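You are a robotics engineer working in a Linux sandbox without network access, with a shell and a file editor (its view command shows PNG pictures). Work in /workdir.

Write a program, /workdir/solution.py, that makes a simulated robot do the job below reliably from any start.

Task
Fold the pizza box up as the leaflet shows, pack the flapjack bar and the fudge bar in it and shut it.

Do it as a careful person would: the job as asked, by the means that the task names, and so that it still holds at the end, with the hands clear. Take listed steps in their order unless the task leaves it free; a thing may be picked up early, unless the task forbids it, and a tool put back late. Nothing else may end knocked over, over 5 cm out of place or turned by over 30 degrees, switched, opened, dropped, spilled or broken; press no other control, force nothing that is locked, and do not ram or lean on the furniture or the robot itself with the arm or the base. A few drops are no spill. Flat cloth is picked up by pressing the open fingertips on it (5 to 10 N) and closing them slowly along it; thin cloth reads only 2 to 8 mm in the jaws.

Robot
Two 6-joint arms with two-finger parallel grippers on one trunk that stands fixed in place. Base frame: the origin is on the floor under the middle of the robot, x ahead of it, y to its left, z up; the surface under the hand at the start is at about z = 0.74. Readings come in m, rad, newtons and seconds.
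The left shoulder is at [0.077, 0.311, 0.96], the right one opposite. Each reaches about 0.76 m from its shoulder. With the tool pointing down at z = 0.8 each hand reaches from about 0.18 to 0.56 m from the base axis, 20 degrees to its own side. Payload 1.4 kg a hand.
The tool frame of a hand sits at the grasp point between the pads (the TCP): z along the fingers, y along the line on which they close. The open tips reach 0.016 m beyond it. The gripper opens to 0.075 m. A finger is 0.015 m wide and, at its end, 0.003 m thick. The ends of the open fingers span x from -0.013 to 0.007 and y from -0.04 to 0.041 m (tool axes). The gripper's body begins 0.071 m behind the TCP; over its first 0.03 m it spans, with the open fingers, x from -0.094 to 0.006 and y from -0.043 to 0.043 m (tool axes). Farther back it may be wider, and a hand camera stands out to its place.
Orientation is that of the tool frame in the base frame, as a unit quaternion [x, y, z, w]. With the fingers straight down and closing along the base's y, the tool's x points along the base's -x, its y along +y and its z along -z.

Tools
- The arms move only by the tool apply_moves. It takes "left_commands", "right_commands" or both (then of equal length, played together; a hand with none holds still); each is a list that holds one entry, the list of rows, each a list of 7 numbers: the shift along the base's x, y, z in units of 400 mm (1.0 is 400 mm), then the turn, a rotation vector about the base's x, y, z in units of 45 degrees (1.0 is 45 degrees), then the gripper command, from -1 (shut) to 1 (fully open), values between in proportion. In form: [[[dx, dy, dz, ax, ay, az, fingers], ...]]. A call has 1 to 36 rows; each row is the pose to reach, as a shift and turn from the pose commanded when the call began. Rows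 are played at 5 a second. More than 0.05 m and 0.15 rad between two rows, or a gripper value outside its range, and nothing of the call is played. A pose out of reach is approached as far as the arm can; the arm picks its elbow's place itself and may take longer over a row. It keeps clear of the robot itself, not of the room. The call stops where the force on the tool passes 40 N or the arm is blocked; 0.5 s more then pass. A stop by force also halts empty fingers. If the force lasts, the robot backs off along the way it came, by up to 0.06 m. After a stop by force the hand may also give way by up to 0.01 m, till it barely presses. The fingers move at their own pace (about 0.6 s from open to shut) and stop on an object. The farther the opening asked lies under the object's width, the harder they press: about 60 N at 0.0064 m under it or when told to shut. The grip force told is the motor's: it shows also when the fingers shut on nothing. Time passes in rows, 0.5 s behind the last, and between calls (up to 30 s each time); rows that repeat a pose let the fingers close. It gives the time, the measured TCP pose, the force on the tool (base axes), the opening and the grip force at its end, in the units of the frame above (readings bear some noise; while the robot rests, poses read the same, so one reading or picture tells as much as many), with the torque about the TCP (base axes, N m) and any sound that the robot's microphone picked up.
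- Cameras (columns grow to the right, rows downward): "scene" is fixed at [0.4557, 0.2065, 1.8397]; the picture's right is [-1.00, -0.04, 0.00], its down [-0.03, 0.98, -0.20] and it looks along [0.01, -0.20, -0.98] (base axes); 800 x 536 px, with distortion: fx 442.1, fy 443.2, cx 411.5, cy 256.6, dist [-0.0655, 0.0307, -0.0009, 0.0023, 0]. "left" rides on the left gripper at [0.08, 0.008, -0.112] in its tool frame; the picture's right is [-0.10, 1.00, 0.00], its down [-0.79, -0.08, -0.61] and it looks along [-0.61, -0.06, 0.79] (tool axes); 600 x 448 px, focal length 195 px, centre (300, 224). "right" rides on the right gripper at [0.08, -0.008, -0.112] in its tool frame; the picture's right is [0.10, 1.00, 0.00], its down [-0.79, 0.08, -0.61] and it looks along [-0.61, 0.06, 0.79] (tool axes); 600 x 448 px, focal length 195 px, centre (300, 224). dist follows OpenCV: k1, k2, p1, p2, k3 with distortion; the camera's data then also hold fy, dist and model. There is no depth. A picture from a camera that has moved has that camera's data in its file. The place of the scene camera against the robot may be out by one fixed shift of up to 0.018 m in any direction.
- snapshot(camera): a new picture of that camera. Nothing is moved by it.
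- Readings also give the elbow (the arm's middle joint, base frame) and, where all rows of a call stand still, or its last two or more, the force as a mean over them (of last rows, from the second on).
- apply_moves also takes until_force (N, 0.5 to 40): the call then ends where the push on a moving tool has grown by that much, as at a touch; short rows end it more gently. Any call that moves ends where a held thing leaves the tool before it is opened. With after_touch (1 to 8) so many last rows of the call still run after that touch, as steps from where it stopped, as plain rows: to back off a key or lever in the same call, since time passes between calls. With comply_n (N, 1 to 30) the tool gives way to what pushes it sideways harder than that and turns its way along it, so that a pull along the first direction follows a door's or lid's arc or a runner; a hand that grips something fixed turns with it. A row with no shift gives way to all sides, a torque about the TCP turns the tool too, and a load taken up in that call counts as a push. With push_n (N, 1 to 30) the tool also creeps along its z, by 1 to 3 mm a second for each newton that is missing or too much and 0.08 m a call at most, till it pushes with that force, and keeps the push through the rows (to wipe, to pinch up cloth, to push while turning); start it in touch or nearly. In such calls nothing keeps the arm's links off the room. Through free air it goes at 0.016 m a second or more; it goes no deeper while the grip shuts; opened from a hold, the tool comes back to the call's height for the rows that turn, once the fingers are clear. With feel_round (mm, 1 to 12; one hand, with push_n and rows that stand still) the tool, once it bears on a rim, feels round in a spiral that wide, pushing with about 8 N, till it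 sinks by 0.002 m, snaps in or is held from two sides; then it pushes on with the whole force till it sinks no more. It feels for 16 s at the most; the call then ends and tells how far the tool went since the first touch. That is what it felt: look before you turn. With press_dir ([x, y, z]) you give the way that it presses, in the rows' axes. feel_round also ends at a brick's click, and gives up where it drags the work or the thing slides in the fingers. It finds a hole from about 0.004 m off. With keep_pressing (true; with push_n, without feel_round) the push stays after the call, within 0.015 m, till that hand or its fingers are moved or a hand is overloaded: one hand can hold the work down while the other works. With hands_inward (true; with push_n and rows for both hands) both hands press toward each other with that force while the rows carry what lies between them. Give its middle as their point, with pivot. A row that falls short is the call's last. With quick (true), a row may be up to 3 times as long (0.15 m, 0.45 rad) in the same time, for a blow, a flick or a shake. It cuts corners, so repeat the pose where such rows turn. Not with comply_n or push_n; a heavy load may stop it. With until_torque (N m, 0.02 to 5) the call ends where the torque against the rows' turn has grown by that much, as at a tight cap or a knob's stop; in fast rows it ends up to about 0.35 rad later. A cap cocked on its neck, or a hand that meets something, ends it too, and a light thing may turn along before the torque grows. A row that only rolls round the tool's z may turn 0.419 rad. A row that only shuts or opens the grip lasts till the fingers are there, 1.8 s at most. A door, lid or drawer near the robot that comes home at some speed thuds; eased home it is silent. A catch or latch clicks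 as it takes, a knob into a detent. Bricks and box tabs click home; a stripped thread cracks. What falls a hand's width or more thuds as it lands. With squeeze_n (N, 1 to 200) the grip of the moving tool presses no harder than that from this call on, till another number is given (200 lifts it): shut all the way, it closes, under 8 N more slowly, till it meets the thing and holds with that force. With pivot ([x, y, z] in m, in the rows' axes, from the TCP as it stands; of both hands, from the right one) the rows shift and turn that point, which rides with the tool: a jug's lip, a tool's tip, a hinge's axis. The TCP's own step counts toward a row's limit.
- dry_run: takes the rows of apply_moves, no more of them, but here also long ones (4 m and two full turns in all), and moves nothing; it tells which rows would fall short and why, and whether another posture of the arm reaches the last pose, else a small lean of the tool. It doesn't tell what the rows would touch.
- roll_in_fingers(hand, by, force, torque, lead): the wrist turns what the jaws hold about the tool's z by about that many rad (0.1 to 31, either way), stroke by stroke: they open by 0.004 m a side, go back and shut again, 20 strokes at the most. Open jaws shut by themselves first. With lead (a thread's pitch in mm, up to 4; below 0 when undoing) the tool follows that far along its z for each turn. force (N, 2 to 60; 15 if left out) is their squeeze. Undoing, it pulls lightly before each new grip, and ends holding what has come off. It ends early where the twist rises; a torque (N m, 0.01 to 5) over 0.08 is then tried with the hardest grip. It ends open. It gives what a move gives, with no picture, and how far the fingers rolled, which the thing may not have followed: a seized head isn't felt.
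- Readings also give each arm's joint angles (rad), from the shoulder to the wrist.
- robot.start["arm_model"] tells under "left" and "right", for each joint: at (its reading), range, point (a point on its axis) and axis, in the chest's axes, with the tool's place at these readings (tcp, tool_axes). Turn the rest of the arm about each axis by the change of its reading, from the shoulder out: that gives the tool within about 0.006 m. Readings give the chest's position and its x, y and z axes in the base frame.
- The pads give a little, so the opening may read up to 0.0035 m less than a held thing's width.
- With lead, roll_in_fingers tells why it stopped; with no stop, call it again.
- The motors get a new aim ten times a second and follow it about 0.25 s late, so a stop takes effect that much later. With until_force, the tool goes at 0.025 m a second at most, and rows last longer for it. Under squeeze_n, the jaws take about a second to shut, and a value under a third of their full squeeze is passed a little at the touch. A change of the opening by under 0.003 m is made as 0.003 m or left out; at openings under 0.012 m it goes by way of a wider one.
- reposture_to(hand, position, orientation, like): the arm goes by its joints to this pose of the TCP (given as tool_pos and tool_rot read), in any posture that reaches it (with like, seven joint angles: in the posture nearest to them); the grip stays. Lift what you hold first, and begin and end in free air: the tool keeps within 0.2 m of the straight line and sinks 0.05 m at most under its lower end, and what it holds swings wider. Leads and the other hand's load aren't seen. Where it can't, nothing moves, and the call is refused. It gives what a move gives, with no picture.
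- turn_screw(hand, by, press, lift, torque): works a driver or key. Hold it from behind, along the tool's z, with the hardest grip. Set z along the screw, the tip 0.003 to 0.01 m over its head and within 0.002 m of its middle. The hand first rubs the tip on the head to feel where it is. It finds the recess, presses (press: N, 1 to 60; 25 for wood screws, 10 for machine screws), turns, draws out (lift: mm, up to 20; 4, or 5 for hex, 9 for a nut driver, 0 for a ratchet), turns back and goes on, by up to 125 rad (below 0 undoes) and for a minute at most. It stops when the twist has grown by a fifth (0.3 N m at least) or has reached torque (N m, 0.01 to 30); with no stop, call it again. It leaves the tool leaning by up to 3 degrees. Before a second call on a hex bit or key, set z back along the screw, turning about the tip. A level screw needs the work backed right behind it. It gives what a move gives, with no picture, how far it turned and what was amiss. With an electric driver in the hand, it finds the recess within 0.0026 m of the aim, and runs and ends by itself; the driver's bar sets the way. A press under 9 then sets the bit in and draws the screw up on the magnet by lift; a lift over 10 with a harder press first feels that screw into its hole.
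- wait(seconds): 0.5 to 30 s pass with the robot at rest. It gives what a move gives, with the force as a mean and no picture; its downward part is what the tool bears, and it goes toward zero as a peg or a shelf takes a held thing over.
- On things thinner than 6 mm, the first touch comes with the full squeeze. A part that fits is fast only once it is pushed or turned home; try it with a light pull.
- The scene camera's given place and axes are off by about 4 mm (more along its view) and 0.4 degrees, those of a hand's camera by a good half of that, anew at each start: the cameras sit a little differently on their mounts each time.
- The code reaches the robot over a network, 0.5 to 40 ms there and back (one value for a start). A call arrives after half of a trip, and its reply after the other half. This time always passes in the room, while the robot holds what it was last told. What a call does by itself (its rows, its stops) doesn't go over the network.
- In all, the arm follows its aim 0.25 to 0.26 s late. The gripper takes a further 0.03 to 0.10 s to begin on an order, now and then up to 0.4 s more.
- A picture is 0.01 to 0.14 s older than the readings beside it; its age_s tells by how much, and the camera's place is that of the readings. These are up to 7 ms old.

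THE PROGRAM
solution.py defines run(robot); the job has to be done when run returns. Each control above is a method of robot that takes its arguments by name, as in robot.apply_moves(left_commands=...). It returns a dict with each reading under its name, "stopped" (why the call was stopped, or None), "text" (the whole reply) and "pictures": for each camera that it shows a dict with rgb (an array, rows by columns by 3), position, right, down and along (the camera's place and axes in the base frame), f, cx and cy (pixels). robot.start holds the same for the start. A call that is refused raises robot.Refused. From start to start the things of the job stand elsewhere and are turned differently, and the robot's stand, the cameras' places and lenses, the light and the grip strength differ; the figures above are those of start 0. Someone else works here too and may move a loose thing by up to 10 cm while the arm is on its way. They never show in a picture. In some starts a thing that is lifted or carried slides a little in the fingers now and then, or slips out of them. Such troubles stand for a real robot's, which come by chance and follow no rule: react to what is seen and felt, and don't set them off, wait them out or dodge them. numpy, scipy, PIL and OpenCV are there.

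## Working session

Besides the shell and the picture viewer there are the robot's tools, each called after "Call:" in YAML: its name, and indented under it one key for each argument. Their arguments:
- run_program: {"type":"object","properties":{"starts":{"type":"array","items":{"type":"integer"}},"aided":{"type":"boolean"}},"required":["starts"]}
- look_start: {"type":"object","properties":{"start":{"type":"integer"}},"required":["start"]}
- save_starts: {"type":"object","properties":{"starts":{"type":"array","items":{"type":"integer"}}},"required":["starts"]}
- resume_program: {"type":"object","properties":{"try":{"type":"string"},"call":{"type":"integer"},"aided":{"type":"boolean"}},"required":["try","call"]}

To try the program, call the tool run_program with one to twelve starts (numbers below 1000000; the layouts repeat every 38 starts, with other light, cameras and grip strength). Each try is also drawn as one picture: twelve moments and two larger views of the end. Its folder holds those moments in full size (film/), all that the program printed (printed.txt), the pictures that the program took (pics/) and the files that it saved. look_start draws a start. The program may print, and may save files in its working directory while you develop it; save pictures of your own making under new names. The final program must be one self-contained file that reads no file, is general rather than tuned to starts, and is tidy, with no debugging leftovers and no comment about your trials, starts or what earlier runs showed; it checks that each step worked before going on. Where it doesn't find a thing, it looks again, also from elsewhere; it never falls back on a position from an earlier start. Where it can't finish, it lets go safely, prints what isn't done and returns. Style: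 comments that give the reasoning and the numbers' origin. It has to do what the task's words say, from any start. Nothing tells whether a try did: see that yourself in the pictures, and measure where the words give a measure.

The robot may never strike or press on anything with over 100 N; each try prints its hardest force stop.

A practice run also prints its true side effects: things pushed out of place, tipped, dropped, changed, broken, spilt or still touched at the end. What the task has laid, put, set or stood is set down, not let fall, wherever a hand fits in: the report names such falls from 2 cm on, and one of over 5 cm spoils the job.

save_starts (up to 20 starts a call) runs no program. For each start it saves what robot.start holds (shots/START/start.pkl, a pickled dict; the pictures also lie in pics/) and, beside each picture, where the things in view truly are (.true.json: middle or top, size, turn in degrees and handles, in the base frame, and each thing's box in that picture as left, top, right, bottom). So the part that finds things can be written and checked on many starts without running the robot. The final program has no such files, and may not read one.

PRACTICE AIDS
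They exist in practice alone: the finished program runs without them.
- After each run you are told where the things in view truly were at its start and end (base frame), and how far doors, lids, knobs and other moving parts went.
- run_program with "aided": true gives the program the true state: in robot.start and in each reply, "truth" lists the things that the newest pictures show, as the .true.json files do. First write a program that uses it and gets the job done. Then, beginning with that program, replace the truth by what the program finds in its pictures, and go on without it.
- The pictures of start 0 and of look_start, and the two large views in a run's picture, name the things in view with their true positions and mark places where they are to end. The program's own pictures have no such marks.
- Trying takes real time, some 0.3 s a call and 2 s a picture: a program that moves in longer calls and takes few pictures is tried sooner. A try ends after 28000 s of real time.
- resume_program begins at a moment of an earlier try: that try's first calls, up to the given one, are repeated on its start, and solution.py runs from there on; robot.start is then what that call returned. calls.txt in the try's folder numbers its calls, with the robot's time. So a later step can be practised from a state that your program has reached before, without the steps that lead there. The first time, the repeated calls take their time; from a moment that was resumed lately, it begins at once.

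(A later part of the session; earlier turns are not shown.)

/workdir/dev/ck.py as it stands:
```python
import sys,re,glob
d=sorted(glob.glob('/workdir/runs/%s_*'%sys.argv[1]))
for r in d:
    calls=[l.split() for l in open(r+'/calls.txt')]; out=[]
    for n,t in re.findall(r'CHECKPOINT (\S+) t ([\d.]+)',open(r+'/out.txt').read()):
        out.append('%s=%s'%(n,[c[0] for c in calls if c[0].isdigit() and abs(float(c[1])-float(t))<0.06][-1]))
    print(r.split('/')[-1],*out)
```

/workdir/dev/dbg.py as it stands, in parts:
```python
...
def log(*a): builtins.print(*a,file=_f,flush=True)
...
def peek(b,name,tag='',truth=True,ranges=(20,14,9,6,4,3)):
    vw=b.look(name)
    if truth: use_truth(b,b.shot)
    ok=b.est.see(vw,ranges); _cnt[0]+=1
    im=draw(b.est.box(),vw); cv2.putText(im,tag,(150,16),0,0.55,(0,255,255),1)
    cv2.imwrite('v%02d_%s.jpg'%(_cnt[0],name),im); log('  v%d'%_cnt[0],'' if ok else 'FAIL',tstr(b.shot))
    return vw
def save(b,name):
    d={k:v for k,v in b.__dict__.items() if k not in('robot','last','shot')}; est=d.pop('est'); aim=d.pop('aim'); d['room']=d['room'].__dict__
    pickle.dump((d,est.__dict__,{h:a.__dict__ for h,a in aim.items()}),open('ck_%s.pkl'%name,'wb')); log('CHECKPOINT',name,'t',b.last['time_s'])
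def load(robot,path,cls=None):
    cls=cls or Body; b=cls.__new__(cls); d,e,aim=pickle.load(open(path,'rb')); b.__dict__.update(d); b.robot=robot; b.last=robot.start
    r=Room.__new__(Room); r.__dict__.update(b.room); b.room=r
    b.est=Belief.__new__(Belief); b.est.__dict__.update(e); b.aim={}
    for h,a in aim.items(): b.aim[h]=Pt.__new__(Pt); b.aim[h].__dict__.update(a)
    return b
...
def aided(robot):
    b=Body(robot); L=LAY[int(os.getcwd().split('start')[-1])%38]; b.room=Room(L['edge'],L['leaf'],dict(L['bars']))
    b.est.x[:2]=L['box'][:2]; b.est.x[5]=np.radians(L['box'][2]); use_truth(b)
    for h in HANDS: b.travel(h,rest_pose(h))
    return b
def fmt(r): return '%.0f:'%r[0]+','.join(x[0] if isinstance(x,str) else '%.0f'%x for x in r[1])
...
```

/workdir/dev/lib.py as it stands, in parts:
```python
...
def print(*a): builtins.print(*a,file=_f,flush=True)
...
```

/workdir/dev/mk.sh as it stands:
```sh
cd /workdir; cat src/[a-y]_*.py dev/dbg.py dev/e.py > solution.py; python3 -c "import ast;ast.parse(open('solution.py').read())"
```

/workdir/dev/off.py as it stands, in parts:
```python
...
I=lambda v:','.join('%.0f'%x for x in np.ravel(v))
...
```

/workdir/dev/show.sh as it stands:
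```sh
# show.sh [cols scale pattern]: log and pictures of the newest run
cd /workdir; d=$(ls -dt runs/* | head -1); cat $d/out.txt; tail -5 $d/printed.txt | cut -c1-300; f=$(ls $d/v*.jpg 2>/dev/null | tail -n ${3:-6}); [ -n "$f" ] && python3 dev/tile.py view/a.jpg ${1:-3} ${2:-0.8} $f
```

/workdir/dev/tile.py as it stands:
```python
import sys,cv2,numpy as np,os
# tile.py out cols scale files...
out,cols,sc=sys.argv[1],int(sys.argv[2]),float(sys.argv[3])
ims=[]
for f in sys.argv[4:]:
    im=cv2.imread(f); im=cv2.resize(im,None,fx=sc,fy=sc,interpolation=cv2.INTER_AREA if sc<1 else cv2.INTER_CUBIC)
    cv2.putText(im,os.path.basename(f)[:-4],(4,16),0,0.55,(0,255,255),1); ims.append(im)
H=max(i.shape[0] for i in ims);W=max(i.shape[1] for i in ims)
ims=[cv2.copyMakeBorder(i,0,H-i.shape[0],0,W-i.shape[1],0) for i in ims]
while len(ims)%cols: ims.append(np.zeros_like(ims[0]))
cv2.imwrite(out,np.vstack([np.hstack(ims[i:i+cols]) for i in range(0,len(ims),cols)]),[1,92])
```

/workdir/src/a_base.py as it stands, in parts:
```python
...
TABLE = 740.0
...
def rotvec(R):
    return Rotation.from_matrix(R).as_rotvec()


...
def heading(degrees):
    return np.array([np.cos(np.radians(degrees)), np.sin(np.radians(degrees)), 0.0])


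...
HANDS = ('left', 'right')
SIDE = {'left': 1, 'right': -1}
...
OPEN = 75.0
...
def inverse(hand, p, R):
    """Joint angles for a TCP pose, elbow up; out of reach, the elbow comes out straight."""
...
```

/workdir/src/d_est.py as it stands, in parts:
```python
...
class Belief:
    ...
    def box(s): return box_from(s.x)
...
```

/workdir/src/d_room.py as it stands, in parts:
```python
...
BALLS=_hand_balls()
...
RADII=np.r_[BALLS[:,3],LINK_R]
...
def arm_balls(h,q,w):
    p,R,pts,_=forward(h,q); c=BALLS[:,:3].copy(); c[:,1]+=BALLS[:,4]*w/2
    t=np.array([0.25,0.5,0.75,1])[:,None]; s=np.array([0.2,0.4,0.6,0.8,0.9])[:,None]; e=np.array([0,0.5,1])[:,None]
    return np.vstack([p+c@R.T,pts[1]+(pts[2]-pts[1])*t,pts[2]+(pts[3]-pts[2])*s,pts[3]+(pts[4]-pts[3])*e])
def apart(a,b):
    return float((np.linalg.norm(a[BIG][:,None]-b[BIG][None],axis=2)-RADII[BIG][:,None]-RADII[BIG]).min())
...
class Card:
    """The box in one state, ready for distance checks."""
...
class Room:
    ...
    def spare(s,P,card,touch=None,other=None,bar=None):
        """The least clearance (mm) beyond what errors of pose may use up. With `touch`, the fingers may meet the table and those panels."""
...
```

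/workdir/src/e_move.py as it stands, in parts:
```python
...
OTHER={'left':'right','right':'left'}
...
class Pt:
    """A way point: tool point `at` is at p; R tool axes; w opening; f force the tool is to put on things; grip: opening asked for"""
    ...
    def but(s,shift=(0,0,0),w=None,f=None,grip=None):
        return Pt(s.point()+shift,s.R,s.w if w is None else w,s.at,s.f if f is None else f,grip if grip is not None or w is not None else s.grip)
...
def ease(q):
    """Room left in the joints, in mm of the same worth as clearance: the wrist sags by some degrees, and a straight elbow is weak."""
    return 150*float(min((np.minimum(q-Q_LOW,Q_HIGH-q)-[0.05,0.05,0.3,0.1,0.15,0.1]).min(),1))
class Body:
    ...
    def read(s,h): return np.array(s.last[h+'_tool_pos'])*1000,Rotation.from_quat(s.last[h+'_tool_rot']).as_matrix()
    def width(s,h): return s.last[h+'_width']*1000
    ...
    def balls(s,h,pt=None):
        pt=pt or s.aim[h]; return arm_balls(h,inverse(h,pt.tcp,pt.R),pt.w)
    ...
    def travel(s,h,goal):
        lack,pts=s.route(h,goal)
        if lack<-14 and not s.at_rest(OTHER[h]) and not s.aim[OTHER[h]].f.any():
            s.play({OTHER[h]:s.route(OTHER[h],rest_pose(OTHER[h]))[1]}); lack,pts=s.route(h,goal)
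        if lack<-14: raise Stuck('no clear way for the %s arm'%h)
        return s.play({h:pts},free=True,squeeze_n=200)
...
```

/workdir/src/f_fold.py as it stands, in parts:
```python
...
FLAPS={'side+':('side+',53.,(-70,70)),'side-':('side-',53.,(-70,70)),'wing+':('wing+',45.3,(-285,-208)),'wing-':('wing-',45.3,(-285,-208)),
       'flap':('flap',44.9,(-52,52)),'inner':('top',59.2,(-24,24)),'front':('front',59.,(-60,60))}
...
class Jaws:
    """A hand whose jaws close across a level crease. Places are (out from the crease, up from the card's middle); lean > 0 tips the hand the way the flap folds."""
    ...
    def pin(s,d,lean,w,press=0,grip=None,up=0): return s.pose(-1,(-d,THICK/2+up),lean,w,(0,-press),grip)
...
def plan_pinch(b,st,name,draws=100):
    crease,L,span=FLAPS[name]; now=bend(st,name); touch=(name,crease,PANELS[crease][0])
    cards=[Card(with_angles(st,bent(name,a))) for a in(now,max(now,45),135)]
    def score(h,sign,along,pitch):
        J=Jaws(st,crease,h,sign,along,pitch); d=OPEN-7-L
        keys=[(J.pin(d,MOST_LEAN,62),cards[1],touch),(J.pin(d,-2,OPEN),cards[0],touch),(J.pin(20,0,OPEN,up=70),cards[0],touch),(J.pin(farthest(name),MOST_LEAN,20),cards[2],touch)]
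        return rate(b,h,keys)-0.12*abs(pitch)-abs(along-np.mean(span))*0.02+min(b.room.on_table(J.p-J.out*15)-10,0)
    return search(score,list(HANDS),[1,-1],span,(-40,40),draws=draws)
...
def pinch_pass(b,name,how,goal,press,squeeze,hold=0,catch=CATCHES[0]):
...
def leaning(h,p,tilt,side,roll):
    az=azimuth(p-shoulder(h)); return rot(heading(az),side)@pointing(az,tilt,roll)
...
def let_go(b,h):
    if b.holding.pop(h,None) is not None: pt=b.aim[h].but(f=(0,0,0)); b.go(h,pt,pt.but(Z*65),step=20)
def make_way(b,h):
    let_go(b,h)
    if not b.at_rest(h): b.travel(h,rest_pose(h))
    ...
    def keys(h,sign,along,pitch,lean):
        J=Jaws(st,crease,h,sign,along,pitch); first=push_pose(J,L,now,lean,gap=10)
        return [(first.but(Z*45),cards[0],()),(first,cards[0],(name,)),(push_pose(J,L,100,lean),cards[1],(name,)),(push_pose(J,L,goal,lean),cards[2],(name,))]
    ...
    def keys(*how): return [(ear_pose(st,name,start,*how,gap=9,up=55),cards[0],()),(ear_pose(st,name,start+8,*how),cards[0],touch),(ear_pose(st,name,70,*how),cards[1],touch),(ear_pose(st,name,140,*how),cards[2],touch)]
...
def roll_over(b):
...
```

Call:
resume_program:
  try: "038_start26"
  call: 112
  aided: true

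```text
start 26: the program ran to its end; ended at 354 s after 48 calls; force stops 0; side effects: none; picture: runs/039_start26/film.png
truly, at the start (base frame, m): pizza box middle [0.404, -0.175, 0.741], turned 175.0 degrees; flapjack bar middle [0.431, 0.183, 0.748], turned 121.0 degrees; pizza box inside top [0.404, -0.176, 0.743], turned 175.0 degrees; fudge bar middle [0.575, 0.191, 0.748], turned 79.0 degrees; pizza box right side middle [0.292, -0.164, 0.741], turned to -0.0 degrees (shut 90.0, open 0.0); pizza box right front ear middle [0.303, -0.047, 0.741], turned to -0.0 degrees (shut 90.0, open 0.0); pizza box right back ear middle [0.281, -0.281, 0.741], turned to 0.0 degrees (shut 90.0, open 0.0); pizza box front wall middle [0.416, -0.057, 0.741], turned to -0.0 degrees (shut 90.0, open 0.0); pizza box wall top middle [0.419, -0.027, 0.741], turned to -0.0 degrees (shut 90.0, open 0.0); pizza box back wall middle [0.393, -0.292, 0.741], turned to -0.0 degrees (shut 90.0, open 0.0); pizza box inner wall middle [0.421, 0.002, 0.741], turned to -0.0 degrees (shut 90.0, open 0.0); pizza box left side middle [0.517, -0.185, 0.741], turned to 0.0 degrees (shut 90.0, open 0.0); pizza box left front ear middle [0.528, -0.068, 0.741], turned to -0.0 degrees (shut 90.0, open 0.0); pizza box right lid wing middle [0.28, -0.399, 0.741], turned to 0.0 degrees (shut 90.0, open 0.0); pizza box left back ear middle [0.506, -0.302, 0.741], turned to 0.0 degrees (shut 90.0, open 0.0); pizza box lid middle [0.382, -0.405, 0.741], turned to 0.0 degrees (shut 90.0, open 0.0)
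truly, at the end (base frame, m): pizza box middle [0.397, -0.147, 0.742], turned 180.0 degrees; flapjack bar middle [0.431, 0.183, 0.748], turned 121.0 degrees; pizza box inside top [0.397, -0.149, 0.743], turned 180.0 degrees; fudge bar middle [0.575, 0.191, 0.748], turned 79.0 degrees; pizza box inner wall middle [0.398, 0.026, 0.756], turned to 19.3 degrees (shut 90.0, open 0.0); pizza box wall top middle [0.398, 0.001, 0.742], turned to 11.8 degrees (shut 90.0, open 0.0); pizza box front wall middle [0.398, -0.029, 0.742], turned to -0.1 degrees (shut 90.0, open 0.0); pizza box right front ear middle [0.337, -0.055, 0.771], turned to 82.4 degrees (shut 90.0, open 0.0); pizza box left front ear middle [0.463, -0.054, 0.775], turned to 79.8 degrees (shut 90.0, open 0.0); pizza box right side middle [0.307, -0.147, 0.768], turned to 83.6 degrees (shut 90.0, open 0.0); pizza box left side middle [0.49, -0.148, 0.767], turned to 75.0 degrees (shut 90.0, open 0.0); pizza box right back ear middle [0.335, -0.241, 0.771], turned to 78.9 degrees (shut 90.0, open 0.0); pizza box left back ear middle [0.462, -0.242, 0.775], turned to 79.1 degrees (shut 90.0, open 0.0); pizza box back wall middle [0.396, -0.266, 0.742], turned to 0.0 degrees (shut 90.0, open 0.0); pizza box lid middle [0.395, -0.379, 0.741], turned to 0.0 degrees (shut 90.0, open 0.0); leaflet middle [0.783, -0.148, 0.873], turned -87.0 degrees
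truly, parts that move: pizza box right side turns from 90 (shut) to 0 (open) degrees: -0 at the start, -0 to 161.4 on the way, 83.6 at the end; pizza box right front ear turns from 90 (shut) to 0 (open) degrees: -0 at the start, -74.2 to 148.8 on the way, 82.4 at the end; pizza box right back ear turns from 90 (shut) to 0 (open) degrees: 0 at the start, -74.5 to 142.1 on the way, 78.9 at the end; pizza box front wall turns from 90 (shut) to 0 (open) degrees: -0 at the start, -0.1 to 0.2 on the way, -0.1 at the end; pizza box wall top turns from 90 (shut) to 0 (open) degrees: -0 at the start, -0 to 28.5 on the way, 11.8 at the end; pizza box back wall turns from 90 (shut) to 0 (open) degrees: -0 at the start, -0.9 to -0 on the way, 0 at the end; pizza box inner wall turns from 90 (shut) to 0 (open) degrees: -0 at the start, -0 to 44.4 on the way, 19.3 at the end; pizza box left side turns from 90 (shut) to 0 (open) degrees: 0 at the start, 0 to 146.1 on the way, 75 at the end
```

```bash
cd /workdir && sh dev/show.sh 3 0.8 3; python3 dev/ck.py 039
```

```text
bear+ 13:r,3,10,-81,24,0 0.2 hold 118,0,24,-11,85
  v1  side+=94 side-=87 fear+=-37 fear-=-9 bear+=-38 bear-=-9 B395,-141,90
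swept r -57,52,17 err 2,-1,-2 F -1,-1,2 w0/41 | side+=89 bear+=142
settled r -57,52,17 err 2,-1,-2 F -1,-1,2 w0/41 | 
  v2  bear+=79
bear- 13:r,14,15,-67,29,0 0.5 hold 118,0,24,-11,85
  v3  
swept r -55,-63,31 err 3,-5,4 F -1,-2,-1 w0/41 | side-=82 bear-=146
settled r -56,-58,27 err 2,0,0 F 0,-3,-1 w0/40 | bear-=141
  v4  bear-=79
fear+ 13:l,2,-4,98,30,0 0.0 hold -140,20,1,1,-15
hold r -143,23,1 err -3,3,-2 F -1,1,18 w0/41 | 
  v5  
swept l 55,61,30 err -3,5,4 F 3,3,2 w0/38 | side+=84 fear+=149
settled l 56,55,27 err -2,0,0 F 2,1,1 w0/38 | fear+=146
  v6  fear+=83
fear- 13:l,35,-9,51,26,0 0.3 hold -140,20,1,1,-15
  v7  
swept l 57,-65,31 err 0,-4,5 F 5,6,1 w0/38 | side-=75 fear-=142
settled l 56,-62,27 err -1,-1,1 F 0,-1,1 w0/38 | 
  v8  fear-=80
CHECKPOINT ears t 321.8
inner 0:r,1,5,-18
  v9  
catch r 138,11,0 err 3,6,0 F 3,-1,19 w64/10 | 
d6 50,42,63 r 143,8,-4 err 5,2,0 F -6,5,29 w53/8 | top=28 inner=21
  v10  top=8 inner=5 B396,-145,90
d10 69,46,62 r 142,6,-4 err 8,1,0 F -6,5,27 w51/8 | top=27 inner=42
  v11  top=12 inner=19
CHECKPOINT inner t 353.9
039_start26 ears=145 inner=160
```

View /workdir/view/a.jpg

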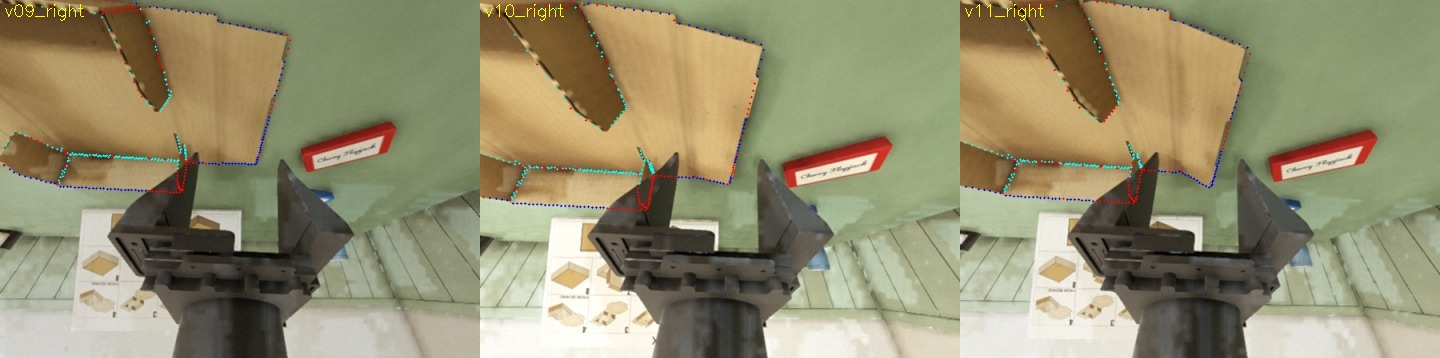

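```bash
cd /workdir && cat > dev/e.py <<'E'
def nudge(b,name):
    r=plan_pinch(b,b.est.box(),name); log(name,fmt(r)); how=r[1]; h=how[0]
    for g in HANDS: let_go(b,g)
    make_way(b,OTHER[h]); b.travel(h,Jaws(b.est.box(),FLAPS[name][0],*how).pin(15,0,OPEN,up=75)); peek(b,h)
    pinch_pass(b,name,how,99,14,8,hold=0.5); peek(b,h)
def run(robot):
    b=load(robot,'/workdir/runs/039_start26/ck_inner.pkl')
    for n in('side-','side+'): nudge(b,n)
    save(b,'nudged')
    roll_over(b)
    save(b,'rolled')
E
sh dev/mk.sh; tail -3 runs/039*/calls.txt
```

```text
158 351.2 s wait
159 353.9 s apply_moves
160 353.9 s snapshot
```

Call:
resume_program:
  try: "039_start26"
  call: 160
  aided: true

```text
start 26: the program ran to its end; ended at 422 s after 39 calls; force stops 2, the hardest at 40 N; side effects: stall box inner is still touched; picture: runs/040_start26/film.png
truly, at the start (base frame, m): pizza box middle [0.404, -0.175, 0.741], turned 175.0 degrees; flapjack bar middle [0.431, 0.183, 0.748], turned 121.0 degrees; pizza box inside top [0.404, -0.176, 0.743], turned 175.0 degrees; fudge bar middle [0.575, 0.191, 0.748], turned 79.0 degrees; pizza box right side middle [0.292, -0.164, 0.741], turned to -0.0 degrees (shut 90.0, open 0.0); pizza box right front ear middle [0.303, -0.047, 0.741], turned to -0.0 degrees (shut 90.0, open 0.0); pizza box right back ear middle [0.281, -0.281, 0.741], turned to 0.0 degrees (shut 90.0, open 0.0); pizza box front wall middle [0.416, -0.057, 0.741], turned to -0.0 degrees (shut 90.0, open 0.0); pizza box wall top middle [0.419, -0.027, 0.741], turned to -0.0 degrees (shut 90.0, open 0.0); pizza box back wall middle [0.393, -0.292, 0.741], turned to -0.0 degrees (shut 90.0, open 0.0); pizza box inner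 wall middle [0.421, 0.002, 0.741], turned to -0.0 degrees (shut 90.0, open 0.0); pizza box left side middle [0.517, -0.185, 0.741], turned to 0.0 degrees (shut 90.0, open 0.0); pizza box left front ear middle [0.528, -0.068, 0.741], turned to -0.0 degrees (shut 90.0, open 0.0); pizza box right lid wing middle [0.28, -0.399, 0.741], turned to 0.0 degrees (shut 90.0, open 0.0); pizza box left back ear middle [0.506, -0.302, 0.741], turned to 0.0 degrees (shut 90.0, open 0.0); pizza box lid middle [0.382, -0.405, 0.741], turned to 0.0 degrees (shut 90.0, open 0.0)
truly, at the end (base frame, m): pizza box middle [0.399, -0.147, 0.742], turned -180.0 degrees; flapjack bar middle [0.431, 0.183, 0.748], turned 121.0 degrees; pizza box inside top [0.399, -0.149, 0.743], turned -180.0 degrees; fudge bar middle [0.575, 0.191, 0.748], turned 79.0 degrees; pizza box inner wall middle [0.399, -0.074, 0.777], turned to 87.7 degrees (shut 90.0, open 0.0); pizza box wall top middle [0.399, -0.056, 0.796], turned to 59.5 degrees (shut 90.0, open 0.0); pizza box front wall middle [0.399, -0.054, 0.768], turned to 87.2 degrees (shut 90.0, open 0.0); pizza box right front ear middle [0.341, -0.059, 0.769], turned to 89.4 degrees (shut 90.0, open 0.0); pizza box right back ear middle [0.341, -0.241, 0.769], turned to 78.8 degrees (shut 90.0, open 0.0); pizza box right side middle [0.312, -0.147, 0.768], turned to 88.3 degrees (shut 90.0, open 0.0); pizza box back wall middle [0.399, -0.265, 0.742], turned to -0.1 degrees (shut 90.0, open 0.0); pizza box left back ear middle [0.458, -0.241, 0.769], turned to 79.0 degrees (shut 90.0, open 0.0); pizza box left side middle [0.487, -0.147, 0.768], turned to 88.2 degrees (shut 90.0, open 0.0); pizza box lid middle [0.399, -0.378, 0.741], turned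 to 0.1 degrees (shut 90.0, open 0.0); pizza box right lid wing middle [0.297, -0.382, 0.742], turned to 0.1 degrees (shut 90.0, open 0.0); pizza box left lid wing middle [0.502, -0.382, 0.742], turned to 0.0 degrees (shut 90.0, open 0.0)
truly, parts that move: pizza box right side turns from 90 (shut) to 0 (open) degrees: -0 at the start, -0 to 94.5 on the way, 88.3 at the end; pizza box right front ear turns from 90 (shut) to 0 (open) degrees: -0 at the start, -37.4 to 148.8 on the way, 89.4 at the end; pizza box right back ear turns from 90 (shut) to 0 (open) degrees: 0 at the start, -37.6 to 142.1 on the way, 78.8 at the end; pizza box front wall turns from 90 (shut) to 0 (open) degrees: -0 at the start, -0.1 to 89.8 on the way, 87.2 at the end; pizza box wall top turns from 90 (shut) to 0 (open) degrees: -0 at the start, -0 to 73.1 on the way, 59.5 at the end; pizza box back wall turns from 90 (shut) to 0 (open) degrees: -0 at the start, -0.9 to -0 on the way, -0.1 at the end; pizza box inner wall turns from 90 (shut) to 0 (open) degrees: -0 at the start, -0 to 109 on the way, 87.7 at the end; pizza box left side turns from 90 (shut) to 0 (open) degrees: 0 at the start, 0 to 92 on the way, 88.2 at the end
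```

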